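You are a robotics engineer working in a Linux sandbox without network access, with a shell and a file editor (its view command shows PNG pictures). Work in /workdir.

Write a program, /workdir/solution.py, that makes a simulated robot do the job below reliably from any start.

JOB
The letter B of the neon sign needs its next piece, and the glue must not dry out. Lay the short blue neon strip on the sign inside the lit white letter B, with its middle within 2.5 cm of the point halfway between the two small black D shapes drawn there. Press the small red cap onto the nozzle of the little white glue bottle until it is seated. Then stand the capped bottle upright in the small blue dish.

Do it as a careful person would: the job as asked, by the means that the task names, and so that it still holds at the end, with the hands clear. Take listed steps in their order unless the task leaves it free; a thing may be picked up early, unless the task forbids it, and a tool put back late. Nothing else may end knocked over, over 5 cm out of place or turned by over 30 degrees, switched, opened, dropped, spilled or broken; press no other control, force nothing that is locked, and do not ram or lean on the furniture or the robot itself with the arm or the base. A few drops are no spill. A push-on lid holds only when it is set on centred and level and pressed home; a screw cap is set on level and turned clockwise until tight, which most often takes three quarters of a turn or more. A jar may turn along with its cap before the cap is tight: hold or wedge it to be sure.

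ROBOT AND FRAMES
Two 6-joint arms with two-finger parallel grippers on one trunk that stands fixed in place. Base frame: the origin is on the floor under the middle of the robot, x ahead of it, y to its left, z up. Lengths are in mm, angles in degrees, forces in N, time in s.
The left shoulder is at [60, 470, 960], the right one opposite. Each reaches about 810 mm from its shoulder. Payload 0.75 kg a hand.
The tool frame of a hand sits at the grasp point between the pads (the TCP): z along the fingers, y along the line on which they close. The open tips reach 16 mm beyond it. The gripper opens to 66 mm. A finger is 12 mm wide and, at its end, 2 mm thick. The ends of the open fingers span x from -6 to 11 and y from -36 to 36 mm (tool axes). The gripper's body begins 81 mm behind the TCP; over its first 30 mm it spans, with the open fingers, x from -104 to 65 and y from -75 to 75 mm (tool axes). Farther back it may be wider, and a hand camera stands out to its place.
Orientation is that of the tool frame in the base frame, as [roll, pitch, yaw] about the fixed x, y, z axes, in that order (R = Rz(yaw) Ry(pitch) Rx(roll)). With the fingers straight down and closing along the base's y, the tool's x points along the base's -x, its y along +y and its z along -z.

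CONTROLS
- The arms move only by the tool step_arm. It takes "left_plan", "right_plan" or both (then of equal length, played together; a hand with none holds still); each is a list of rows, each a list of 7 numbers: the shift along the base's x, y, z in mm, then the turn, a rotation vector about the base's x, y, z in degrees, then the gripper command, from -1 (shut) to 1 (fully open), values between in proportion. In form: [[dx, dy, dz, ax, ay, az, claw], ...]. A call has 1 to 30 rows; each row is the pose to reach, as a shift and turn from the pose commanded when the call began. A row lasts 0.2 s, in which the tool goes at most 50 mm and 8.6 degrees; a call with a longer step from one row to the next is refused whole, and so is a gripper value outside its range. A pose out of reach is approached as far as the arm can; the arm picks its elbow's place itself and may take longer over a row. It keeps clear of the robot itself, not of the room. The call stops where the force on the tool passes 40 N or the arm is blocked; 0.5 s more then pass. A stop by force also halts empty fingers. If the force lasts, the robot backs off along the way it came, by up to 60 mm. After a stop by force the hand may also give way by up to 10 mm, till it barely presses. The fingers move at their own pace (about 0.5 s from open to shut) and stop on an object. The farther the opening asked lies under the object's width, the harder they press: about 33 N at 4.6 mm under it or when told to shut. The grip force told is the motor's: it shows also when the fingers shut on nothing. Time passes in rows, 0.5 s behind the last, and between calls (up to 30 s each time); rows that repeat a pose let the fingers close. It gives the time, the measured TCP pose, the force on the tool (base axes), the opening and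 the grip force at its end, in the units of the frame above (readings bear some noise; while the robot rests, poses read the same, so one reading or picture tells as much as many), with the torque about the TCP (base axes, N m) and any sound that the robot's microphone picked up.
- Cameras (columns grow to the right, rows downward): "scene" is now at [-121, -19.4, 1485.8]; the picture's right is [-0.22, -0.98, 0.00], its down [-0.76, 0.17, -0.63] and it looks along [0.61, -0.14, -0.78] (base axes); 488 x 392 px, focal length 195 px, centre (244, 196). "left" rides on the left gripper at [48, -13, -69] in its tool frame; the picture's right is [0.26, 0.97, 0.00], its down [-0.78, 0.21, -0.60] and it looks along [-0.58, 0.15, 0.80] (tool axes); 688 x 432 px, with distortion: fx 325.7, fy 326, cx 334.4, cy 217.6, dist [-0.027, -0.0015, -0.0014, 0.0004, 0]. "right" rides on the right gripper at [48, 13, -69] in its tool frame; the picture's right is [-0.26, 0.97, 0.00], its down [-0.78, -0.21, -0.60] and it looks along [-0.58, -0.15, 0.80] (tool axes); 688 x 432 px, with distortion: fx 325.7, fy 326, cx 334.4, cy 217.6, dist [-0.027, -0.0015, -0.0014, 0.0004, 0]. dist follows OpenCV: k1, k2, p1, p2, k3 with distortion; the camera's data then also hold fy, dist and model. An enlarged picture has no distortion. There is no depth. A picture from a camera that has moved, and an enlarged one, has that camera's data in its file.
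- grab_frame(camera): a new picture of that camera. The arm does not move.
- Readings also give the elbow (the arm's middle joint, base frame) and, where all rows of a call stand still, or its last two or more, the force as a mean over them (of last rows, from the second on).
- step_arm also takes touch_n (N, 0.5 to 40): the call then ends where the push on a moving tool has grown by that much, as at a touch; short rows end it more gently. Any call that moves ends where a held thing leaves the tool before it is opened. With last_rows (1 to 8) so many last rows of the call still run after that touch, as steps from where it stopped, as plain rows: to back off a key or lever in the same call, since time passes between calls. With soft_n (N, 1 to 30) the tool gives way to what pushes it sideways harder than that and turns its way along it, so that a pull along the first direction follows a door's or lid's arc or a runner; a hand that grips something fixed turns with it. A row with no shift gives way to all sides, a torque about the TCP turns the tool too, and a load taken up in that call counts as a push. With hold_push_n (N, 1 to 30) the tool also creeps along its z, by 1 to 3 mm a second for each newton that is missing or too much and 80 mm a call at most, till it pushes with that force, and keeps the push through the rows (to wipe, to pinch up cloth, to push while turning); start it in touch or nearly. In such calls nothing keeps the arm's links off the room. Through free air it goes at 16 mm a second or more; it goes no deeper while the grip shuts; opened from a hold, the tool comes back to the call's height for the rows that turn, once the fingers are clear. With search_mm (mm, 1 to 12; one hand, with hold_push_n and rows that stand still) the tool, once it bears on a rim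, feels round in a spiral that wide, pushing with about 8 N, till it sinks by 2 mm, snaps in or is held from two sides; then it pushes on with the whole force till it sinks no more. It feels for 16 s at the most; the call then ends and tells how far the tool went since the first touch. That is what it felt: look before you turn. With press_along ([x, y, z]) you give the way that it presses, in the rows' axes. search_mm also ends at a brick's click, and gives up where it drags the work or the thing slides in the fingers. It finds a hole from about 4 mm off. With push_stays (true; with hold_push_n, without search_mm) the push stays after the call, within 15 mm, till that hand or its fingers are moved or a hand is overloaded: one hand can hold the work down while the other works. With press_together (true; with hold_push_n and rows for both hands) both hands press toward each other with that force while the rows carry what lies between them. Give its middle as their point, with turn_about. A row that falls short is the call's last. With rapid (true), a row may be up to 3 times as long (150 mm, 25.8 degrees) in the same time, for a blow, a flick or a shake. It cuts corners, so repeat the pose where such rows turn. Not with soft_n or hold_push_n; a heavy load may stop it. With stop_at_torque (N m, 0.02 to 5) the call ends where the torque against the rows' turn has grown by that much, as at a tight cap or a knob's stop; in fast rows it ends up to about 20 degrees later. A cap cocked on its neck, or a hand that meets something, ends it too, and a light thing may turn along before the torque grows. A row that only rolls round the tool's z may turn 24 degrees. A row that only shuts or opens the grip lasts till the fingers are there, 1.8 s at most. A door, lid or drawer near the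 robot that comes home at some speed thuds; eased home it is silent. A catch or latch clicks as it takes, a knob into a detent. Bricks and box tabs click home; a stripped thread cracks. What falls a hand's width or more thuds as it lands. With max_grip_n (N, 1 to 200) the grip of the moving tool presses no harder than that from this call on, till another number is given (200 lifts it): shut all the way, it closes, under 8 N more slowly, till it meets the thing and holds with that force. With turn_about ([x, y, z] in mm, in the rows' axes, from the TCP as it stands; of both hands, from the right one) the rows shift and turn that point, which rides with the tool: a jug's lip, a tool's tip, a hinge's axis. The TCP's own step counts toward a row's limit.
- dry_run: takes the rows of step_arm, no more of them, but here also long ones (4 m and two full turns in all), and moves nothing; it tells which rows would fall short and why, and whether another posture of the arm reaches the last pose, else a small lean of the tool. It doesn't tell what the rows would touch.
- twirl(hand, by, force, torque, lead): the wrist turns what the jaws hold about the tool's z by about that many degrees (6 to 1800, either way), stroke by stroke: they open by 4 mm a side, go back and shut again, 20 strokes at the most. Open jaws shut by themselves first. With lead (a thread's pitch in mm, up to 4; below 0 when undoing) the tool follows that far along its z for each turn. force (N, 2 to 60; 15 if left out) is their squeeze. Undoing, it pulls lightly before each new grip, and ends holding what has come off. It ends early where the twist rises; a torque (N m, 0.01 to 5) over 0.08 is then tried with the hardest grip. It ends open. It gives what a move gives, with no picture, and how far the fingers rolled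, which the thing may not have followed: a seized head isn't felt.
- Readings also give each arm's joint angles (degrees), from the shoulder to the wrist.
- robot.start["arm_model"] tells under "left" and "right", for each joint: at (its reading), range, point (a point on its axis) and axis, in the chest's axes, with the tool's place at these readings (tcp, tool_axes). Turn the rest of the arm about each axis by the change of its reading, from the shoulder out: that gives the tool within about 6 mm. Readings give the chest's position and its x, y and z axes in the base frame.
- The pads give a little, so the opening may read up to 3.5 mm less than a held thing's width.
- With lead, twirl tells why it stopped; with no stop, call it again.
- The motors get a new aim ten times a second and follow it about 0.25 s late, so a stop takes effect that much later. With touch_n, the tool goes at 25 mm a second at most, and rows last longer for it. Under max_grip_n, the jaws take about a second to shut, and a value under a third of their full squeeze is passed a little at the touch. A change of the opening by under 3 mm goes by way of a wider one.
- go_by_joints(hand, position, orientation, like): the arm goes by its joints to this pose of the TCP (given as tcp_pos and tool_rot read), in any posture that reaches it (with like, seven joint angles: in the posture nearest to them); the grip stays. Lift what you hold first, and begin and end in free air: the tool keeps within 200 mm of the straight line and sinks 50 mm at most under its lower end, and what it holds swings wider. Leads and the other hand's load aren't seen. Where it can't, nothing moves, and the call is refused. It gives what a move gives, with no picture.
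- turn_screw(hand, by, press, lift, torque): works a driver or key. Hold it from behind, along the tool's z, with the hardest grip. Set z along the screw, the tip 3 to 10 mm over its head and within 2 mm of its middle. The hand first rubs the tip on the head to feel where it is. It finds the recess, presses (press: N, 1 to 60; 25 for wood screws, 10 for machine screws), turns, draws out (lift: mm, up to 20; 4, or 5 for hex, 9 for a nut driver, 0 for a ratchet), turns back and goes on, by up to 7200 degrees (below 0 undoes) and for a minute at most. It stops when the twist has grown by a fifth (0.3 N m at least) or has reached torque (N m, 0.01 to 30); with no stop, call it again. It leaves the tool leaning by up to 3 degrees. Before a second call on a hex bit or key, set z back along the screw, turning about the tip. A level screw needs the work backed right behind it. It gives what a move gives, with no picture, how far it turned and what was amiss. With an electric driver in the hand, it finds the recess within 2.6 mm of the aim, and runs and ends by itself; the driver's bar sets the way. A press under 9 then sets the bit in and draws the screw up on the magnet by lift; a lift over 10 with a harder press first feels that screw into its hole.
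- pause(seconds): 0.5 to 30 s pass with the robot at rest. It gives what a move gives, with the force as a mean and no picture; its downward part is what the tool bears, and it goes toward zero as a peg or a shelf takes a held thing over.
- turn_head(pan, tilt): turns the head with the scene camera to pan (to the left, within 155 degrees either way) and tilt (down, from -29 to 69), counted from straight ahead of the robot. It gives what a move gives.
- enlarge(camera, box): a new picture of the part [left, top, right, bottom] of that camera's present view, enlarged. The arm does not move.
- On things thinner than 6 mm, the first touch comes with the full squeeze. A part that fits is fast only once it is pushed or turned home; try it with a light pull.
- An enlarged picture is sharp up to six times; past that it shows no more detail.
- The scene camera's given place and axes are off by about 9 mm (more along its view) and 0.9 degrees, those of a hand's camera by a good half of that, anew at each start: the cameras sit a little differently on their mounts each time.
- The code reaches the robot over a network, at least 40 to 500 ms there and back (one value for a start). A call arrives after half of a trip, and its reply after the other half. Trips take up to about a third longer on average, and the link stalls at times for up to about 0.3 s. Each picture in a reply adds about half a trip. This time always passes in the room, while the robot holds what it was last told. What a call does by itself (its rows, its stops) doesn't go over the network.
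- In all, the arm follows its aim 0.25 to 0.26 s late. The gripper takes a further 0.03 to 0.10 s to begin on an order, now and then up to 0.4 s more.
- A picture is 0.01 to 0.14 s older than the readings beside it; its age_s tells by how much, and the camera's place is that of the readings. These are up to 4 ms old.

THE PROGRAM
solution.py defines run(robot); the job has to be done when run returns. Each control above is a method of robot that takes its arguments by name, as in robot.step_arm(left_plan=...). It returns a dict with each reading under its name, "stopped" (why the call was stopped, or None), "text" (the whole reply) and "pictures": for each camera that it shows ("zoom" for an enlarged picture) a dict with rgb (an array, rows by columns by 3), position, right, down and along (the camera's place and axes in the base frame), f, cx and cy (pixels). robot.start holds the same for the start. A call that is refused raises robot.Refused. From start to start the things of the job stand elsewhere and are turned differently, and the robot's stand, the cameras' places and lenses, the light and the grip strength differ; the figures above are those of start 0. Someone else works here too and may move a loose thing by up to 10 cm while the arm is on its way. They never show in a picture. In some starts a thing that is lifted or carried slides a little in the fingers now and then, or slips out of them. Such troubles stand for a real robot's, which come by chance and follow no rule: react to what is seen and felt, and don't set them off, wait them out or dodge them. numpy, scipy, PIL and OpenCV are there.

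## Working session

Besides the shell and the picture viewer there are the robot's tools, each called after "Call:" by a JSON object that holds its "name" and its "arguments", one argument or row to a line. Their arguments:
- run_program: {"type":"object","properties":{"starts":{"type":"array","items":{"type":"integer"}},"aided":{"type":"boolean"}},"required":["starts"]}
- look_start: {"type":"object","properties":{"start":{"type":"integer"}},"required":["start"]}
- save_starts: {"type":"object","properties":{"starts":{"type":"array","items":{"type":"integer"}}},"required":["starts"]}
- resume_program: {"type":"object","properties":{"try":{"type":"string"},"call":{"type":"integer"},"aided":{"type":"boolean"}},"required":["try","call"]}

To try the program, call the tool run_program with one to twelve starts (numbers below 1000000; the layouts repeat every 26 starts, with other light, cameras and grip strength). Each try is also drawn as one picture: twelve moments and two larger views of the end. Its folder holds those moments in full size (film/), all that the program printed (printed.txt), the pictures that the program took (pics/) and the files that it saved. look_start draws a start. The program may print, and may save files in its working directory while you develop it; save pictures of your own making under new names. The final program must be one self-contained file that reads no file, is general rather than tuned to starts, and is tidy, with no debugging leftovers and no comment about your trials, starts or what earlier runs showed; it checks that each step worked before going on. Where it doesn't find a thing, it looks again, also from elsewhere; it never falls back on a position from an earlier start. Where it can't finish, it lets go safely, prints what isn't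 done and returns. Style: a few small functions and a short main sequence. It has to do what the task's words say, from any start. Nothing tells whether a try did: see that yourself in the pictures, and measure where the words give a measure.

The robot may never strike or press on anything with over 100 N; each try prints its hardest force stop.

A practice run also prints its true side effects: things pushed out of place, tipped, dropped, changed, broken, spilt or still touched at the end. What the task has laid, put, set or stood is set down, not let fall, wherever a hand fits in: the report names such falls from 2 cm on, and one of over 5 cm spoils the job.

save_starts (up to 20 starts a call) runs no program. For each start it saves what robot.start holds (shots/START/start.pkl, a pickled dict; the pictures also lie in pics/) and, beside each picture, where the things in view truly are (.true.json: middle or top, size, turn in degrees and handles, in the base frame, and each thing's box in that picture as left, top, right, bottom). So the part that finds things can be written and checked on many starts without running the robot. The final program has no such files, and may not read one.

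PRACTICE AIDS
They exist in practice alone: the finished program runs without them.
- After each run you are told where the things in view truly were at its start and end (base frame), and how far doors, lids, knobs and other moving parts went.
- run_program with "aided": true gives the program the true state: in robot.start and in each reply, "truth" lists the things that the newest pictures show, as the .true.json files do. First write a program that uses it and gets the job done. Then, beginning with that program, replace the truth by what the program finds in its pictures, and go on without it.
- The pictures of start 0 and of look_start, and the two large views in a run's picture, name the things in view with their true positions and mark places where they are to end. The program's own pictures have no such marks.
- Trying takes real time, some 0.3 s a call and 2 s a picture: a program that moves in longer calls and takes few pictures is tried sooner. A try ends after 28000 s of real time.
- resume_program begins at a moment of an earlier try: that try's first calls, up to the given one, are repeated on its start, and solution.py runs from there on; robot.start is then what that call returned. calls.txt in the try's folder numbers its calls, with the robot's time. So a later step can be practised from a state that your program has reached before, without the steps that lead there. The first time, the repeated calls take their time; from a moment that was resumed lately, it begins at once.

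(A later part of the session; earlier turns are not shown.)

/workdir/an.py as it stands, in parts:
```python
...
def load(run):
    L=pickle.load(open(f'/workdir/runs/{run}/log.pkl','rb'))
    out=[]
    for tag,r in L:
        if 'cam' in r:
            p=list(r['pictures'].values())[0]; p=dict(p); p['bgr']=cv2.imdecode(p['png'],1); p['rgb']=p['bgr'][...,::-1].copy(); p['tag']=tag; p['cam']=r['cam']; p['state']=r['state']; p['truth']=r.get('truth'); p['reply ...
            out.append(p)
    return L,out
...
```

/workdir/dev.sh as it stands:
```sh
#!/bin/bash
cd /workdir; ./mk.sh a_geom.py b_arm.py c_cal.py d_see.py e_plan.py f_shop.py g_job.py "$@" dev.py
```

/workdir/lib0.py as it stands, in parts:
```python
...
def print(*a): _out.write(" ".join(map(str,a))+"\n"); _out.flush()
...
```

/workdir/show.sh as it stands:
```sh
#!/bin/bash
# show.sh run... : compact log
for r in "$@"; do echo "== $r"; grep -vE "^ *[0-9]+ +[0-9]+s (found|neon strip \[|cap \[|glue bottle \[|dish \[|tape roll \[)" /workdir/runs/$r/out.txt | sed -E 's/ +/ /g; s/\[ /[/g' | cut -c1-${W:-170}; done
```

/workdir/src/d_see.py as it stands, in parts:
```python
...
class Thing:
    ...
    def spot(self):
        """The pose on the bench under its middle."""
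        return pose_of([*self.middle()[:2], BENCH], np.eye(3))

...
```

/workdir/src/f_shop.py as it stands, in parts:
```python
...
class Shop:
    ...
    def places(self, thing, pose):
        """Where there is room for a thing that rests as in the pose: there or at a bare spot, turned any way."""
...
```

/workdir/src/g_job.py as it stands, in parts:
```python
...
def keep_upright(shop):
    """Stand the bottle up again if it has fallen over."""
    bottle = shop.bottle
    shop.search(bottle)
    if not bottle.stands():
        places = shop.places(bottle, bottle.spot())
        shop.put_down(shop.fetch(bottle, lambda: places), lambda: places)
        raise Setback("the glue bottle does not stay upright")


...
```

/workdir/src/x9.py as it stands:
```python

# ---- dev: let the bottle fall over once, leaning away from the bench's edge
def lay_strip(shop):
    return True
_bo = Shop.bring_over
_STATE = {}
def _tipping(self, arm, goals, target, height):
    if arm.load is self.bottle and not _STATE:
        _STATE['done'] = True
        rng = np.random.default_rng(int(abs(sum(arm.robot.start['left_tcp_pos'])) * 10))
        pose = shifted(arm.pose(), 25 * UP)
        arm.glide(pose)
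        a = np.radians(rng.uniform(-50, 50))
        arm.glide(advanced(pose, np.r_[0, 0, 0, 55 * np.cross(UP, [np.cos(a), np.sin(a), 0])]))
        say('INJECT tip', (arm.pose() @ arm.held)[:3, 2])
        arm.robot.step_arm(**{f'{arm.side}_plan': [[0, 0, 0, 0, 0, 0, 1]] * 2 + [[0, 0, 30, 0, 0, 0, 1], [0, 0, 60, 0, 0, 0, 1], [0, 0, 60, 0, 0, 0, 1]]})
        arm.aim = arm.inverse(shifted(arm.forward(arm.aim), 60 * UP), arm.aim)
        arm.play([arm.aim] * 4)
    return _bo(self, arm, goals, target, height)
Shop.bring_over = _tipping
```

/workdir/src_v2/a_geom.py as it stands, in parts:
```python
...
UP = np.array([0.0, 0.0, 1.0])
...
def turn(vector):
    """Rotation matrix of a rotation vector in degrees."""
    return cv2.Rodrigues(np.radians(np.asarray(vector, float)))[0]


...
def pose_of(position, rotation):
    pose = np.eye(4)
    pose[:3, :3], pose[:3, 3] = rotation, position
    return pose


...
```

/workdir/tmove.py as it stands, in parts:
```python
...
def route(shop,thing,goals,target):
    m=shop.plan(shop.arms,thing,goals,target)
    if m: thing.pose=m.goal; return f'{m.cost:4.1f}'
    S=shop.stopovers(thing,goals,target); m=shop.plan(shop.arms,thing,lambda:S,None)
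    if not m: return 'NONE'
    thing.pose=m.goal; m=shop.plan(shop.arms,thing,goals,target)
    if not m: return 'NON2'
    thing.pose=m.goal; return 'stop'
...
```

Call:
{"name": "run_program", "arguments": {
  "starts": [70,75,77,83,84],
  "aided": true
}}

```text
start 70: the program ran to its end; ended at 342 s after 186 calls; force stops 0; side effects: none; picture: runs/030_start70/film.png
truly, at the start (base frame, mm): blue neon piece middle [628.0, -70.0, 860.0], turned 0.0 degrees; neon sign middle [628.0, -476.0, 857.0], turned -90.0 degrees; glue bottle middle [470.0, 13.0, 890.0], turned -156.0 degrees; dish for end caps top [457.0, 148.0, 854.0], turned 91.0 degrees; glue cap middle [430.0, -110.0, 866.0], turned -90.0 degrees; silicone end cap middle [400.0, -443.0, 857.0], turned -120.0 degrees; nearly used up roll of clear tape middle [622.0, 28.0, 873.0], turned -90.0 degrees; short jack lead middle [629.0, 116.0, 852.0]; tube of solder wire middle [550.0, 320.0, 857.0], turned -4.0 degrees; yellow and black pliers middle [672.0, -221.0, 859.0], turned -67.0 degrees; iron cord middle [667.0, 90.0, 888.0]; power jack with screw terminals middle [662.0, 121.0, 856.0], turned 160.0 degrees
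truly, at the end (base frame, mm): blue neon piece middle [628.0, -70.0, 860.0], turned 0.0 degrees; neon sign middle [628.0, -476.0, 857.0], turned -90.0 degrees; glue bottle middle [456.0, 147.0, 894.0], turned -156.0 degrees; dish for end caps top [457.0, 148.0, 854.0], turned 91.0 degrees; grinding wheel middle [423.0, 495.0, 915.0], turned to 0.0 degrees (shut 0.0, open 360.0); silicone end cap middle [400.0, -443.0, 857.0], turned -120.0 degrees; glue cap middle [456.0, 147.0, 921.0], turned -87.0 degrees; neon flex end middle [410.0, -576.0, 865.0]; tube of solder wire middle [550.0, 320.0, 857.0], turned -4.0 degrees; cap of the black marker middle [588.0, 457.0, 986.0], turned -152.0 degrees; longer bendable neon piece middle [584.0, -432.0, 860.0], turned -96.0 degrees; segment middle [583.0, -444.0, 860.0], turned to 0.0 degrees (shut -60.0, open 60.0); white pen cup top [618.0, 438.0, 854.0], turned -90.0 degrees
truly, parts that move: grinding wheel turns from 0 (shut) to 360 (open) degrees: 0 at the start, 0 to 0 on the way, 0 at the end; moving handle of the orange side pliers turns from 0 (shut) to 32 (open) degrees: 0 at the start, 0 to 0 on the way, 0 at the end; segment turns from -60 (shut) to 60 (open) degrees: 0 at the start, 0 to 0 on the way, 0 at the end; soldering station switch turns from -12 (shut) to 12 (open) degrees: 12 at the start, 12 to 12 on the way, 12 at the end; temperature dial turns from 0 (shut) to 270 (open) degrees: 180 at the start, 180 to 180 on the way, 180 at the end; moving handle of the yellow and black pliers turns from 0 (shut) to 32 (open) degrees: -0 at the start, -0 to -0 on the way, -0 at the end; segment turns from -60 (shut) to 60 (open) degrees: 0 at the start, 0 to 0 on the way, 0 at the end; segment turns from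 -60 (shut) to 60 (open) degrees: 0 at the start, 0 to 0 on the way, 0 at the end

start 75: the program ran to its end; ended at 847 s after 453 calls; force stops 0; side effects: glue tipped; glue on the floor; glue/cap on the floor; picture: runs/030_start75/film.png
truly, at the start (base frame, mm): neon sign middle [578.0, -476.0, 857.0], turned -90.0 degrees; glue bottle middle [422.0, 2.0, 890.0], turned 9.0 degrees; dish for end caps top [393.0, 97.0, 854.0], turned -147.0 degrees; neon flex end middle [361.0, -576.0, 865.0]; neon flex coil middle [494.0, -819.0, 888.0], turned -90.0 degrees; glue cap middle [380.0, -110.0, 866.0], turned -90.0 degrees; nearly used up roll of clear tape middle [572.0, 28.0, 873.0], turned -90.0 degrees; tube of solder wire middle [500.0, 320.0, 857.0], turned -4.0 degrees; short jack lead middle [579.0, 116.0, 852.0]; iron cord middle [617.0, 90.0, 888.0]; battery strip tester middle [440.0, -1080.0, 870.0], turned -90.0 degrees; power jack with screw terminals middle [612.0, 121.0, 856.0], turned 160.0 degrees; grinding wheel middle [373.0, 495.0, 915.0], turned to 0.0 degrees (shut 0.0, open 360.0)
truly, at the end (base frame, mm): blue neon piece middle [578.0, -70.0, 860.0], turned 0.0 degrees; neon sign middle [578.0, -476.0, 857.0], turned -90.0 degrees; glue bottle middle [196.0, -209.0, 15.0], turned 81.0 degrees; dish for end caps top [393.0, 98.0, 854.0], turned -147.0 degrees; grinding wheel middle [373.0, 495.0, 915.0], turned to 0.0 degrees (shut 0.0, open 360.0); silicone end cap middle [350.0, -443.0, 857.0], turned -120.0 degrees; tube of solder wire middle [500.0, 320.0, 857.0], turned -4.0 degrees; neon flex end middle [361.0, -576.0, 865.0]; white pen cup top [568.0, 438.0, 854.0], turned -90.0 degrees;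 longer bendable neon piece middle [534.0, -432.0, 860.0], turned -96.0 degrees; segment middle [533.0, -444.0, 860.0], turned to -0.0 degrees (shut -60.0, open 60.0); segment middle [532.0, -454.0, 860.0], turned to -0.0 degrees (shut -60.0, open 60.0); segment middle [531.0, -464.0, 860.0], turned to 0.0 degrees (shut -60.0, open 60.0)
truly, parts that move: grinding wheel turns from 0 (shut) to 360 (open) degrees: 0 at the start, 0 to 0 on the way, 0 at the end; moving handle of the orange side pliers turns from 0 (shut) to 32 (open) degrees: 0 at the start, 0 to 0 on the way, 0 at the end; soldering station switch turns from -12 (shut) to 12 (open) degrees: 12 at the start, 12 to 12 on the way, 12 at the end; temperature dial turns from 0 (shut) to 270 (open) degrees: 180 at the start, 180 to 180 on the way, 180 at the end; moving handle of the yellow and black pliers turns from 0 (shut) to 32 (open) degrees: -0 at the start, -0 to -0 on the way, 0 at the end; segment turns from -60 (shut) to 60 (open) degrees: 0 at the start, 0 to 0 on the way, -0 at the end; segment turns from -60 (shut) to 60 (open) degrees: 0 at the start, 0 to 0 on the way, -0 at the end; segment turns from -60 (shut) to 60 (open) degrees: 0 at the start, 0 to 0 on the way, -0 at the end
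Not done: stand bottle: the glue bottle cannot be found

start 77: the program ran to its end; ended at 1044 s after 601 calls; force stops 0; side effects: none; picture: runs/030_start77/film.png
truly, at the start (base frame, mm): blue neon piece middle [528.0, 30.0, 860.0], turned 0.0 degrees; neon sign middle [528.0, -376.0, 857.0], turned -90.0 degrees; glue bottle middle [359.0, 99.0, 890.0], turned 3.0 degrees; dish for end caps top [408.0, 182.0, 854.0], turned -152.0 degrees; glue cap middle [330.0, -10.0, 866.0], turned -90.0 degrees; nearly used up roll of clear tape middle [522.0, 128.0, 873.0], turned -90.0 degrees; silicone end cap middle [300.0, -343.0, 857.0], turned -120.0 degrees; yellow bottle top middle [526.0, 148.0, 855.0], turned -90.0 degrees; short jack lead middle [529.0, 216.0, 852.0]; iron cord middle [567.0, 190.0, 888.0]; yellow and black pliers middle [572.0, -121.0, 859.0], turned -67.0 degrees; moving handle of the yellow and black pliers middle [587.0, -108.0, 859.0], turned to -0.0 degrees (shut 0.0, open 32.0); power jack with screw terminals middle [562.0, 221.0, 856.0], turned 160.0 degrees; tube of solder wire middle [450.0, 420.0, 857.0], turned -4.0 degrees; black side pliers middle [622.0, -193.0, 859.0], turned -93.0 degrees; orange side pliers middle [605.0, 272.0, 855.0], turned 11.0 degrees
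truly, at the end (base frame, mm): blue neon piece middle [528.0, 30.0, 860.0], turned 0.0 degrees; neon sign middle [528.0, -376.0, 857.0], turned -90.0 degrees; glue bottle middle [408.0, 186.0, 894.0], turned -72.0 degrees; dish for end caps top [408.0, 182.0, 854.0], turned -152.0 degrees; silicone end cap middle [300.0, -343.0, 857.0], turned -120.0 degrees; glue cap middle [408.0, 186.0, 921.0], turned -159.0 degrees; neon flex end middle [310.0, -476.0, 865.0]; tube of solder wire middle [450.0, 420.0, 857.0], turned -4.0 degrees; grinding wheel middle [323.0, 595.0, 915.0], turned to 0.0 degrees (shut 0.0, open 360.0); segment middle [483.0, -344.0, 860.0], turned to 0.0 degrees (shut -60.0, open 60.0); longer bendable neon piece middle [484.0, -332.0, 860.0], turned -96.0 degrees; segment middle [482.0, -355.0, 860.0], turned to 0.0 degrees (shut -60.0, open 60.0); segment middle [481.0, -365.0, 860.0], turned to 0.0 degrees (shut -60.0, open 60.0); short jack lead middle [529.0, 216.0, 852.0]; white pen cup top [518.0, 538.0, 854.0], turned -90.0 degrees; nearly used up roll of clear tape middle [522.0, 128.0, 873.0], turned -90.0 degrees
truly, parts that move: moving handle of the yellow and black pliers turns from 0 (shut) to 32 (open) degrees: -0 at the start, -0 to -0 on the way, 0 at the end; grinding wheel turns from 0 (shut) to 360 (open) degrees: 0 at the start, 0 to 0 on the way, 0 at the end; moving handle of the orange side pliers turns from 0 (shut) to 32 (open) degrees: 0 at the start, 0 to 0 on the way, 0 at the end; soldering station switch turns from -12 (shut) to 12 (open) degrees: 12 at the start, 12 to 12 on the way, 12 at the end; segment turns from -60 (shut) to 60 (open) degrees: 0 at the start, 0 to 0 on the way, 0 at the end; segment turns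 from -60 (shut) to 60 (open) degrees: 0 at the start, 0 to 0 on the way, 0 at the end; temperature dial turns from 0 (shut) to 270 (open) degrees: 180 at the start, 180 to 180 on the way, 180 at the end; segment turns from -60 (shut) to 60 (open) degrees: 0 at the start, 0 to 0 on the way, 0 at the end

start 83: the program ran to its end; ended at 1235 s after 728 calls; force stops 0; side effects: glue tipped; picture: runs/030_start83/film.png
truly, at the start (base frame, mm): blue neon piece middle [578.0, 80.0, 860.0], turned 0.0 degrees; neon sign middle [578.0, -326.0, 857.0], turned -90.0 degrees; glue bottle middle [408.0, 184.0, 890.0], turned -49.0 degrees; dish for end caps top [409.0, 277.0, 854.0], turned -18.0 degrees; neon flex coil middle [494.0, -669.0, 888.0], turned -90.0 degrees; neon flex end middle [360.0, -426.0, 865.0]; glue cap middle [380.0, 40.0, 866.0], turned -90.0 degrees; battery strip tester middle [440.0, -930.0, 870.0], turned -90.0 degrees; tester switch middle [459.0, -970.0, 882.0], turned to -12.0 degrees (shut -12.0, open 12.0); nearly used up roll of clear tape middle [572.0, 178.0, 873.0], turned -90.0 degrees; yellow bottle top middle [576.0, 198.0, 855.0], turned -90.0 degrees; short jack lead middle [579.0, 266.0, 852.0]; iron cord middle [617.0, 240.0, 888.0]; power jack with screw terminals middle [612.0, 271.0, 856.0], turned 160.0 degrees; tube of solder wire middle [500.0, 470.0, 857.0], turned -4.0 degrees
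truly, at the end (base frame, mm): blue neon piece middle [579.0, 79.0, 860.0], turned 0.0 degrees; neon sign middle [578.0, -327.0, 857.0], turned -90.0 degrees; glue bottle middle [382.0, 69.0, 865.0], turned 172.0 degrees; dish for end caps top [409.0, 277.0, 854.0], turned -18.0 degrees; silicone end cap middle [351.0, -293.0, 857.0], turned -120.0 degrees; neon flex end middle [361.0, -426.0, 865.0]; segment middle [531.0, -315.0, 860.0], turned to 0.0 degrees (shut -60.0, open 60.0); glue cap middle [378.0, 42.0, 865.0], turned 172.0 degrees; segment middle [532.0, -305.0, 860.0], turned to 0.0 degrees (shut -60.0, open 60.0); segment middle [533.0, -294.0, 860.0], turned to 0.0 degrees (shut -60.0, open 60.0); longer bendable neon piece middle [535.0, -282.0, 860.0], turned -96.0 degrees; tube of solder wire middle [500.0, 470.0, 857.0], turned -4.0 degrees; grinding wheel middle [373.0, 645.0, 915.0], turned to 0.0 degrees (shut 0.0, open 360.0); short jack lead middle [579.0, 266.0, 852.0]; nearly used up roll of clear tape middle [572.0, 178.0, 873.0], turned -90.0 degrees
truly, parts that move: tester switch turns from -12 (shut) to 12 (open) degrees: -12 at the start, -12 to -12 on the way, -12 at the end; grinding wheel turns from 0 (shut) to 360 (open) degrees: 0 at the start, 0 to 0 on the way, 0 at the end; moving handle of the yellow and black pliers turns from 0 (shut) to 32 (open) degrees: -0 at the start, -0 to -0 on the way, 0 at the end; segment turns from -60 (shut) to 60 (open) degrees: 0 at the start, 0 to 0 on the way, 0 at the end; moving handle of the orange side pliers turns from 0 (shut) to 32 (open) degrees: 0 at the start, 0 to 0 on the way, 0 at the end; segment turns from -60 (shut) to 60 (open) degrees: 0 at the start, 0 to 0 on the way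, 0 at the end; segment turns from -60 (shut) to 60 (open) degrees: 0 at the start, 0 to 0 on the way, 0 at the end; segment turns from -60 (shut) to 60 (open) degrees: 0 at the start, 0 to 0 on the way, 0 at the end
Not done: stand bottle: the glue bottle cannot be brought to its place

start 84: the program ran to its end; ended at 310 s after 149 calls; force stops 0; side effects: glue tipped; picture: runs/030_start84/film.png
truly, at the start (base frame, mm): blue neon piece middle [578.0, -20.0, 860.0], turned 0.0 degrees; neon sign middle [578.0, -426.0, 857.0], turned -90.0 degrees; glue bottle middle [430.0, 49.0, 890.0], turned 129.0 degrees; dish for end caps top [406.0, 130.0, 854.0], turned -4.0 degrees; glue cap middle [380.0, -60.0, 866.0], turned -90.0 degrees; silicone end cap middle [350.0, -393.0, 857.0], turned -120.0 degrees; nearly used up roll of clear tape middle [572.0, 78.0, 873.0], turned -90.0 degrees; short jack lead middle [579.0, 166.0, 852.0]; iron cord middle [617.0, 140.0, 888.0]; yellow and black pliers middle [622.0, -171.0, 859.0], turned -67.0 degrees; power jack with screw terminals middle [612.0, 171.0, 856.0], turned 160.0 degrees; tube of solder wire middle [500.0, 370.0, 857.0], turned -4.0 degrees; moving handle of the yellow and black pliers middle [637.0, -158.0, 859.0], turned to -0.0 degrees (shut 0.0, open 32.0)
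truly, at the end (base frame, mm): blue neon piece middle [578.0, -20.0, 860.0], turned 0.0 degrees; neon sign middle [578.0, -426.0, 857.0], turned -90.0 degrees; glue bottle middle [457.0, 38.0, 865.0], turned 85.0 degrees; dish for end caps top [406.0, 130.0, 854.0], turned -4.0 degrees; silicone end cap middle [350.0, -393.0, 857.0], turned -120.0 degrees; grinding wheel middle [373.0, 545.0, 915.0], turned to 0.0 degrees (shut 0.0, open 360.0); neon flex end middle [360.0, -526.0, 865.0]; tube of solder wire middle [500.0, 370.0, 857.0], turned -4.0 degrees; longer bendable neon piece middle [534.0, -382.0, 860.0], turned -96.0 degrees; segment middle [533.0, -394.0, 860.0], turned to 0.0 degrees (shut -60.0, open 60.0); segment middle [532.0, -404.0, 860.0], turned to 0.0 degrees (shut -60.0, open 60.0); segment middle [531.0, -415.0, 860.0], turned to 0.0 degrees (shut -60.0, open 60.0); glue cap middle [483.0, 36.0, 865.0], turned -95.0 degrees
truly, parts that move: moving handle of the yellow and black pliers turns from 0 (shut) to 32 (open) degrees: -0 at the start, -0 to -0 on the way, -0 at the end; grinding wheel turns from 0 (shut) to 360 (open) degrees: 0 at the start, 0 to 0 on the way, 0 at the end; moving handle of the orange side pliers turns from 0 (shut) to 32 (open) degrees: 0 at the start, 0 to 0 on the way, 0 at the end; soldering station switch turns from -12 (shut) to 12 (open) degrees: 12 at the start, 12 to 12 on the way, 12 at the end; segment turns from -60 (shut) to 60 (open) degrees: 0 at the start, 0 to 0 on the way, 0 at the end; temperature dial turns from 0 (shut) to 270 (open) degrees: 180 at the start, 180 to 180 on the way, 180 at the end; segment turns from -60 (shut) to 60 (open) degrees: 0 at the start, 0 to 0 on the way, 0 at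 the end; segment turns from -60 (shut) to 60 (open) degrees: 0 at the start, 0 to 0 on the way, 0 at the end
Not done: stand bottle: there is no way to move the glue bottle
```

```bash
cd /workdir; for r in 75 83 84; do echo "=== $r"; W=160 ./show.sh 030_start$r | sed -n '/INJECT/,$p' | uniq | grep -vE "measure|confirm" | head -34; done
```

```text
=== 75
INJECT tip [0.56 -0.31 0.77]
133 262s SETBACK the glue bottle slipped out of the fingers
 FORCE 134 [23.7, -26.9, 3.0]
147 289s move glue bottle left cost 14.64 pitch 24.0 24.0 slack 150.36 47.36 [55. 25. 94. -26. 50. 69.] [51. 46. 57. 17. 60. -46.]
151 301s move glue bottle left cost 14.62 pitch 24.0 24.0 slack 150.89 47.36 [55. 25. 94. -25. 49. 68.] [51. 46. 57. 17. 60. -46.]
158 312s down [0.25 0.83 -3.26]
159 314s gripped [0.36 0.73 -3.36 0.57 0.29 0.23] 29.6 16.8
169 326s in hand glue bottle [-0.34 -4.76 -21.48 6.16 16.77 -6.53] [-0.44 -0.45 -0.43 -0.42 -0.47 -0.55] vs true [3.4 -0.1 3.1] tilt 86/93 vs true [-2.5 -4. -21
177 336s set [0.14 -1.29 0.4 -0.33 -0.14 0.12]
179 340s move glue bottle right cost 9.02 pitch 43.67 46.0 slack 153.14 134.16 [40. 30. 95. 57. 39. 89.] [59. 33. 89. -53. 26. 72.]
186 357s move glue bottle right cost 10.46 pitch 39.67 50.0 slack 144.92 143.85 [41. 31. 92. 49. 38. 98.] [60. 33. 92. -68. 24. 86.]
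194 376s down [-0.14 -1.12 -2.74]
195 378s gripped [-0.36 -1.04 -2.74 0.2 -0.2 -0.19] 29.6 16.2
209 396s in hand glue bottle [-0.38 -0.46 -2.06 -1.54 5.04 1.43] [0.28 0.3 0.29 0.25 -0.38 -0.4 ] vs true [2.4 2.5 3.2] tilt 1/0 vs true [5.6 3.1 0.9] tilt 1/5
209 396s SETBACK the glue bottle cannot be brought to its place
210 396s in hand glue bottle [0. 0. 0. 0. 0. 0.] [0.23 0.23 0.21 -0.05 -0.31 -0.32] vs true [5.6 3.1 1.9] tilt 1/5 vs true [5.6 3.1 1.9] tilt 1/5
233 430s move glue bottle right cost 7.34 pitch 43.51 46.0 slack 61.31 192.31 [61. 47. 63. -36. 95. -52.] [58. 24. 105. -67. 21. 86.]
239 446s move glue bottle right cost 8.62 pitch 39.51 50.0 slack 75.0 143.85 [60. 44. 69. -35. 88. -54.] [60. 33. 92. -68. 24. 86.]
246 460s down [-0.38 -0.48 2.22]
247 463s gripped [0.99 -0.12 2.17 -0.35 -0.5 0.43] 29.6 17.0
261 481s in hand glue bottle [-0.56 -1.45 1.59 -3. 6.62 0.72] [0.1 0.12 0.11 -0.05 -0.49 -0.52] vs true [4.2 3.9 0.9] tilt 7/0 vs true [8.2 4.6 2.1] tilt 7/7
261 481s SETBACK the glue bottle cannot be brought to its place
262 481s in hand glue bottle [-0.55 -1.12 0.73 -1.17 1.14 -0.55] [0.12 0.12 0.11 0.03 -0.49 -0.53] vs true [8.2 4.6 2.1] tilt 7/7 vs true [8.5 4.2 2.7] tilt 7/9
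281 509s move glue bottle left cost 11.35 pitch 40.02 50.0 slack 45.18 71.19 [55. 51. 56. 30. 42. 129.] [52. 46. 67. 53. 36. -73.]
288 527s move glue bottle left cost 11.05 pitch 40.02 50.0 slack 42.52 71.19 [56. 51. 54. 29. 42. 131.] [52. 46. 67. 53. 36. -73.]
296 545s down [-0.82 -0.33 -1.29]
297 547s gripped [-0.92 -0.43 -1.59 -0.27 -0.07 -0.38] 29.9 16.9
314 571s in hand glue bottle [0.49 0.76 2.16 2.73 -0.51 0.6 ] [0.27 0.29 0.21 0.15 -0.34 -0.5 ] vs true [4.5 3.5 -1.5] tilt 0/0 vs true [4.6 2.3 0.6] tilt 0/3
314 571s SETBACK the glue bottle cannot be brought to its place
315 571s in hand glue bottle [0. 0. 0. 0. 0. 0.] [0.28 0.28 0.24 0.13 -0.32 -0.44] vs true [4.6 2.3 -0.4] tilt 0/3 vs true [4.6 2.3 -0.4] tilt 0/3
341 608s move glue bottle right cost 9.57 pitch 41.26 50.0 slack 75.74 143.85 [61. 44. 69. -36. 89. -53.] [60. 33. 92. -68. 24. 86.]
349 634s move glue bottle right cost 10.08 pitch 41.26 50.0 slack 82.85 143.85 [61. 42. 72. -37. 87. -54.] [60. 33. 92. -68. 24. 86.]
356 649s down [-0.17 0.3 0.69]
357 651s gripped [1.09 0.78 0.84 0.05 -1.56 0.11] 29.6 16.1
=== 83
INJECT tip [0.6 -0.01 0.8 ]
131 249s SETBACK the glue bottle slipped out of the fingers
187 357s move glue bottle left cost 11.58 pitch 4.0 4.0 slack 67.73 74.05 [41. 40. 66. -3. 71. 43.] [51. 38. 68. 3. 70. -39.]
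191 369s move glue bottle left cost 11.58 pitch 4.0 4.0 slack 68.54 74.05 [41. 40. 66. -3. 71. 43.] [51. 38. 68. 3. 70. -39.]
200 382s down [3.04 -6.28 5.6 ]
207 390s down [-0.97 0.67 -0.73]
208 392s gripped [-1.01 -0.43 -0.95 0.28 0.55 -0.58] 29.7 19.4
217 403s in hand glue bottle [0.22 -0.23 0.04 0.91 -4.49 0.14] [0.09 0.11 0.09 -0.04 -0.54 -0.52] vs true [6.9 -0.8 0.8] tilt 92/93 vs true [7.4 -1. 0.2] tilt 9
224 412s set [3.23 -4.62 1.65 -0.18 -0.17 0.01]
226 415s move glue bottle right cost 9.31 pitch 39.82 50.0 slack 92.57 84.25 [49. 40. 75. 41. 40. 112.] [59. 43. 72. 2. 15. -2.]
233 432s move glue bottle right cost 9.33 pitch 39.82 50.0 slack 93.52 84.25 [50. 40. 76. 41. 40. 112.] [59. 43. 72. 2. 15. -2.]
241 451s down [-0.08 0.79 0.51]
242 453s gripped [0.43 0.6 0.43 -0.07 -0.48 0.15] 29.7 15.7
256 471s in hand glue bottle [0.46 -0.57 0.38 -2.83 2.58 0.98] [0.33 0.37 0.35 0.21 -0.7 -0.95] vs true [6.6 0.2 1. ] tilt 1/1 vs true [8.9 1.6 1.3] tilt 1/5
256 471s SETBACK the glue bottle cannot be brought to its place
257 471s in hand glue bottle [0. 0. 0. 0. 0. 0.] [0.44 0.44 0.42 0.37 -0.58 -0.83] vs true [8.9 1.6 1.3] tilt 1/5 vs true [8.9 1.6 1.3] tilt 1/5
285 510s move glue bottle right cost 10.57 pitch 45.04 46.0 slack 126.11 125.16 [56. 35. 86. 14. 14. -17.] [65. 35. 86. -55. 31. -103.]
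291 526s move glue bottle right cost 9.85 pitch 41.04 50.0 slack 114.22 84.25 [55. 36. 83. 19. 21. 154.] [59. 43. 72. 2. 15. -2.]
300 548s down [0.69 1.09 -0.18]
301 550s gripped [1.14 1.9 0.55 0.32 -1.11 0.03] 29.7 18.8
318 571s in hand glue bottle [0.29 -0.91 0.85 -3.28 1.78 -0.02] [0.32 0.36 0.34 0.22 -0.71 -0.96] vs true [6.4 -0.6 0.4] tilt 1/1 vs true [7.9 0.8 1.1] tilt 1/4
318 571s SETBACK the glue bottle cannot be brought to its place
319 571s in hand glue bottle [-0.01 -0.32 0.34 -0.68 0.29 -0.08] [0.43 0.43 0.4 0.33 -0.62 -0.91] vs true [7.9 0.8 1.1] tilt 1/4 vs true [8.1 1. 1.4] tilt 1/5
342 603s move glue bottle right cost 9.33 pitch 40.66 50.0 slack 113.47 84.25 [56. 36. 82. 18. 22. 156.] [59. 43. 72. 2. 15. -2.]
348 619s move glue bottle right cost 9.51 pitch 40.66 50.0 slack 109.15 84.25 [55. 37. 81. 22. 23. 149.] [59. 43. 72. 2. 15. -2.]
356 639s down [2.22 -0.93 -0.25]
357 641s gripped [1.41 -0.15 0.13 0.06 -0.73 0.05] 30.4 18.9
374 663s in hand glue bottle [1.12 -1.02 0.52 -5.69 -0.64 -3.87] [0.37 0.5 0.49 0.38 -0.62 -0.9 ] vs true [7.3 -1.7 0.9] tilt 5/0 vs true [8.1 1.2 1.2] tilt 5/6
374 663s SETBACK the glue bottle cannot be brought to its place
375 663s in hand glue bottle [-0.02 -1.11 0.46 -1.1 0.18 -0.44] [0.45 0.46 0.44 0.39 -0.62 -0.93] vs true [8.1 1.2 1.2] tilt 5/6 vs true [8.2 0.9 1.5] tilt 5/7
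396 692s move glue bottle right cost 10.23 pitch 40.93 50.0 slack 76.96 84.25 [49. 44. 70. 43. 46. 105.] [59. 43. 72. 2. 15. -2.]
402 706s move glue bottle right cost 9.95 pitch 40.93 50.0 slack 73.97 84.25 [49. 44. 68. 43. 47. 106.] [59. 43. 72. 2. 15. -2.]
410 725s down [-0.07 0.25 -0.01]
411 727s gripped [0.53 0.57 0.32 -0.09 -0.63 -0.11] 29.7 15.2
=== 84
INJECT tip [0.75 0.32 0.58]
133 268s SETBACK the glue bottle slipped out of the fingers
147 297s SETBACK there is no way to move the glue bottle
RESULT strip [65. 83. 3.] tilt 0 cap [26. -2. 0.] bottle [51. -92. 11.]
```

```bash
cd /workdir && python3 - <<'EOF'
p='src/g_job.py'; s=open(p).read()
s=s.replace('''    """Stand the bottle up again if it has fallen over."""''','''    """Stand the bottle up again if it has fallen over; from a slight tilt it rights itself."""''')
s=s.replace('''        places = shop.places(bottle, bottle.spot())
''','''        places = [(place @ pose_of(abs(tilt) / 4 * UP, turn([0, tilt, 0])), cost + abs(tilt) / 12)
                  for place, cost in shop.places(bottle, bottle.spot()) for tilt in (-12, 0, 12)]
''')
open(p,'w').write(s)
EOF
cat tmove.py; W=160 ./show.sh 030_start84 | tail -8;  W=160 ./show.sh 030_start75 | tail -12
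```

```text
from off import *
import json,off
R=Run('022_start58'); rng=np.random.default_rng(int(sys.argv[2]) if len(sys.argv)>2 else 0); mode=sys.argv[1]
def layout(s):
    T={}
    for f in glob.glob(f'/workdir/shots/{s}/pics/*.true.json'):
        d=json.load(open(f)); d=d if isinstance(d,list) else d.get('things',d.get('truth',list(d.values())[0]))
        for t in d: T[t['name']]=t
    g=lambda n:np.array((T[n].get('centre') or T[n].get('top'))[:2])
    shop=Shop(types.SimpleNamespace(start=R.log[0][2])); c=g('glue cap')
    for t,p in zip(shop.things,([*(c+[198,40]),855],[*c,850],[*g('glue bottle'),850],[*g('dish for end caps'),850],[*(c+[192,138]),850])):
        t.pose=pose_of(p,np.eye(3)); t.lost=False
    shop.letter=pose_of([*(c+[133,-49]),854],np.eye(3))
    homes=[t.middle()*[1,1,0] for t in (shop.cap,shop.bottle,shop.dish)]
    shop.spots=[(a+b)/2 for a,b in itertools.combinations_with_replacement(homes,2)]
    return shop,c
def route(shop,thing,goals,target):
    m=shop.plan(shop.arms,thing,goals,target)
    if m: thing.pose=m.goal; return f'{m.cost:4.1f}'
    S=shop.stopovers(thing,goals,target); m=shop.plan(shop.arms,thing,lambda:S,None)
    if not m: return 'NONE'
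    thing.pose=m.goal; m=shop.plan(shop.arms,thing,goals,target)
    if not m: return 'NON2'
    thing.pose=m.goal; return 'stop'
count={}
for s in range(26):
    out=f'{s:2d}'
    for k in range(4):
        shop,c=layout(s); th=shop.things[k] if mode=='move' else shop.bottle
        for _ in range(100):
            a=rng.uniform(0,6.3); d=rng.uniform(50,100) if mode=='move' else rng.uniform(20,60); p=th.pose[:3,3]+[d*np.cos(a),d*np.sin(a),0]
            if p[0]-min(th.radius,35)>c[0]-30 and all(np.linalg.norm(p[:2]-q[:2])>q[2]+th.radius*.8+5+25*(mode!='move') for q in shop.posts(th)): break
        old=th.pose; res=[]
        if mode=='move':
            th.pose=pose_of(p,th.pose[:3,:3])
            res.append(route(shop,shop.strip,lambda:[(shop.letter@spun(y),6*np.sin(np.radians(y))**2) for y in range(0,360,5)],None))
            res.append(route(shop,shop.cap,lambda:any_way_round(shifted(shop.bottle.pose,SEATED*UP)),shop.bottle))
        else: th.pose=pose_of(p,turn(rng.uniform(0,360)*UP))@th.rests[1]
        shop.things.remove(shop.cap)
        res.append(route(shop,shop.bottle,lambda:any_way_round(shifted(shop.dish.pose,4*UP)),shop.dish))
        out+=f' | {th.name[:4]} {p[:2].round().astype(int)} '+' '.join(res)
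        count[th.name]=count.get(th.name,0)+any('NON' in r for r in res)
    print(out,flush=True)
print(count)
147 297s SETBACK there is no way to move the glue bottle
147 297s SETBACK there is no way to move the glue bottle
147 297s SETBACK there is no way to move the glue bottle
147 297s SETBACK there is no way to move the glue bottle
147 297s SETBACK there is no way to move the glue bottle
147 297s SETBACK there is no way to move the glue bottle
147 297s SETBACK there is no way to move the glue bottle
RESULT strip [65. 83. 3.] tilt 0 cap [26. -2. 0.] bottle [51. -92. 11.]
341 608s move glue bottle right cost 9.57 pitch 41.26 50.0 slack 75.74 143.85 [61. 44. 69. -36. 89. -53.] [60. 33. 92. -68. 24. 86.]
341 608s move glue bottle right cost 9.57 pitch 41.26 50.0 slack 75.74 143.85 [61. 44. 69. -36. 89. -53.] [60. 33. 92. -68. 24. 86.]
349 634s measure glue bottle right [408.81 -150.29 865.96] shift [2.21 -1.88 -0.98 0. 0. 2.52] [0.4 0.24] vs true [3.3 1.7 0.1] tilt 96/91
349 634s move glue bottle right cost 10.08 pitch 41.26 50.0 slack 82.85 143.85 [61. 42. 72. -37. 87. -54.] [60. 33. 92. -68. 24. 86.]
352 642s confirm glue bottle shift [0.3 0.01 -1.48] 0.45 1.01 vs true [4.1 2.1 -1.4] tilt 96/91
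356 649s down [-0.17 0.3 0.69]
357 651s gripped [1.09 0.78 0.84 0.05 -1.56 0.11] 29.6 16.1
 STOPPED 358 stopped in row 4 (right hand): the held thing left the tool; the commanded pose is now the measured one
358 653s SETBACK the glue bottle slipped out of the fingers
 SOUND 359 heard thud
452 838s TROUBLE the glue bottle cannot be found
RESULT strip [65. 83. 3.] tilt 0 cap [129. 75. 661.] bottle [-197. -307. -839.]
```

```bash
cd /workdir && cat > t_call.py <<'EOF'
import pickle,sys,numpy as np
np.set_printoptions(suppress=True,linewidth=200,precision=1)
D=pickle.load(open(f'runs/{sys.argv[1]}/log.pkl','rb')); side=sys.argv[2]
for n in range(int(sys.argv[3]),int(sys.argv[4])+1):
    name,kw,r=D['log'][n]
    print(n,name,r.get('time'),{k:(np.array(v)[-1],len(v)) if 'plan' in k else v for k,v in kw.items()})
    print('    ',*[r.get(f'{side}_{k}') for k in ('tcp_pos','tool_rot','ft_force','width','grip_force')],r.get('stopped'),r.get('heard'),[(t['centre'],t.get('tilt')) for t in r.get('truth',[]) if t['name']==sys.argv[5]])
EOF
python3 t_call.py 030_start75 right 355 362 "glue bottle"; grep -l "left the tool" runs/*/out.txt; ls runs/030_start75/film
```

```text
355 step_arm 647.7 {'right_plan': (array([ 0.2,  0.3, -6.7,  0.3, -0.2, -0.2,  0.5]), 4)}
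     [389.1, -132.3, 867.0] [-179.0, -41.3, -60.7] [2.3, 5.2, 8.2] 50.7 0.1 None None [([383.0, -119.0, 865.0], 96)]
356 step_arm 648.8 {'right_plan': (array([ 1. ,  1.3,  8.2,  0.6, -1. , -0.3,  0.5]), 2)}
     [389.0, -132.3, 866.9] [-178.7, -41.5, -60.9] [0.5, 3.1, 1.4] 50.7 0.1 None None [([383.0, -119.0, 865.0], 96)]
357 step_arm 650.9 {'right_plan': (array([ 0.,  0.,  0.,  0.,  0.,  0., -1.]), 3), 'max_grip_n': 18}
     [390.3, -131.9, 867.0] [-178.1, -41.7, -61.0] [8.8, 17.1, 2.9] 29.6 16.1 None None [([385.0, -118.0, 865.0], 97)]
358 step_arm 653.4 {'right_plan': (array([ 1.9,  3.5, 50.9,  1.8, -1.4,  0.3, -1. ]), 4)}
     [390.4, -130.4, 904.7] [-177.7, -41.3, -61.1] [1.9, 2.4, 0.6] 0.0 0.1 stopped in row 4 (right hand): the held thing left the tool; the commanded pose is now the measured one None [([313.0, -149.0, 694.0], 132)]
359 step_arm 655.5 {'right_plan': (array([ 0.7,  0.9, 70.8,  1.1, -0.6,  0.2,  1. ]), 7)}
     [391.7, -128.9, 962.7] [-178.2, -41.5, -60.5] [-1.4, -0.5, -7.6] 65.6 0.0 None thud [([196.0, -209.0, 15.0], 90)]
360 step_arm 662.2 {'right_plan': (array([-100.1,   -1.9,   60.7,   64.3,  -30. ,  -77.7,    1. ]), 30)}
     [293.7, -127.5, 1033.0] [-165.2, 22.7, -151.4] [5.5, 15.1, 5.3] 65.6 0.0 None None [([196.0, -209.0, 15.0], 90)]
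361 step_arm 663.1 {'right_plan': (array([0., 0., 0., 0., 0., 0., 1.]), 1)}
     [293.5, -127.6, 1033.1] [-165.3, 22.7, -151.4] [4.3, 14.4, 3.0] 65.6 0.0 None None [([196.0, -209.0, 15.0], 90)]
362 grab_frame None {'camera': 'right'}
     None None None None None None None [([196.0, -209.0, 15.0], 90)]
runs/007_start0/out.txt
runs/008_start0/out.txt
runs/027_start71/out.txt
runs/028_start76/out.txt
runs/030_start75/out.txt
00_0s.png
01_30s.png
02_64s.png
03_131s.png
04_164s.png
05_209s.png
06_262s.png
07_329s.png
08_409s.png
09_564s.png
10_697s.png
11_847s.png
```

```bash
cd /workdir && python3 - <<'EOF'
s=open('tmove.py').read()
s=s.replace('''        shop.things.remove(shop.cap)
''','''        shop.things.remove(shop.cap)
        if mode!='move':
            t0=time.time()
            P=[(place @ pose_of(abs(tilt) / 4 * UP, turn([0, tilt, 0])), cost + abs(tilt) / 12) for place, cost in shop.places(th, th.spot()) for tilt in (-12, 0, 12)]
            res.append(route(shop,th,lambda:P,None)); res.append(f'{time.time()-t0:.0f}s'); th.pose=th.spot()
''')
s=s.replace('for s in range(26):','for s in range(int(sys.argv[2]) if mode!="move" else 0,26,1 if mode=="move" else 4):')
open('tmove.py','w').write(s)
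EOF
timeout 500 python3 tmove.py lie 0 > s0.txt & timeout 500 python3 tmove.py lie 1 > s1.txt; wait; cat s0.txt s1.txt
```

```text
 0 | glue [412  28] stop 5s  0.2 | glue [484  57] stop 4s  0.8 | glue [394  21]  6.0 0s  0.1 | glue [481  32] stop 4s  0.7
 4 | glue [379  64]  5.6 0s  0.6 | glue [376  75]  5.6 0s  0.6 | glue [391  75]  5.0 0s  0.6 | glue [379  72] NONE 1s  0.6
 8 | glue [429 216]  3.3 0s  0.0 | glue [453 166]  6.6 0s  0.2 | glue [417 161]  4.4 0s  0.0 | glue [483 180]  5.6 0s  0.3
12 | glue [441  21] stop 3s  0.4 | glue [451  44]  6.6 0s  0.2 | glue [462  22]  6.6 0s  0.4 | glue [371  12]  6.3 0s  0.4
16 | glue [370  17]  6.3 0s  0.1 | glue [401  11] stop 5s  0.3 | glue [430  -4]  6.5 0s  0.3 | glue [389 -36]  6.4 0s  0.4
20 | glue [427 106] stop 2s  0.9 | glue [423  87] stop 2s  0.9 | glue [423  83] stop 2s  0.9 | glue [434  84]  8.2 0s  0.9
24 | glue [410  74] stop 4s  0.0 | glue [376  20]  6.2 0s  0.1 | glue [389  73]  7.0 0s  0.1 | glue [366  51]  5.5 0s  0.0
{'glue bottle': 1}
 1 | glue [330  80]  6.4 0s  0.0 | glue [361 121]  6.6 0s  0.0 | glue [336 139]  5.5 0s  0.0 | glue [370 106]  5.5 0s  0.0
 5 | glue [378 176]  6.7 0s  0.0 | glue [448 177]  5.3 0s  0.0 | glue [372 148]  6.1 0s  0.0 | glue [427 174]  6.0 0s  0.0
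 9 | glue [407  10]  6.3 0s  0.2 | glue [386  18]  6.3 0s  0.1 | glue [419   2] stop 5s  0.4 | glue [431  46]  6.4 0s  0.1
13 | glue [388  56]  6.7 0s  0.0 | glue [419  58] stop 4s  0.1 | glue [376  55]  7.2 0s  0.0 | glue [377  35]  5.8 0s  0.0
17 | glue [351  47]  6.0 0s  0.0 | glue [397  39]  5.1 0s  0.0 | glue [337  91]  6.0 0s  0.0 | glue [318  52]  6.5 0s  0.0
21 | glue [384  81]  6.1 0s  0.0 | glue [412 107]  6.3 0s  0.0 | glue [319 128]  3.1 0s  0.0 | glue [375  89]  7.7 0s  0.0
25 | glue [326  65]  6.3 0s  0.0 | glue [385  89] 12.6 0s  0.0 | glue [361  65]  5.5 0s  0.0 | glue [333 123]  5.5 0s  0.0
{'glue bottle': 0}
```

```bash
cd /workdir && ./dev.sh x9.py
```

```text
(no output)
```

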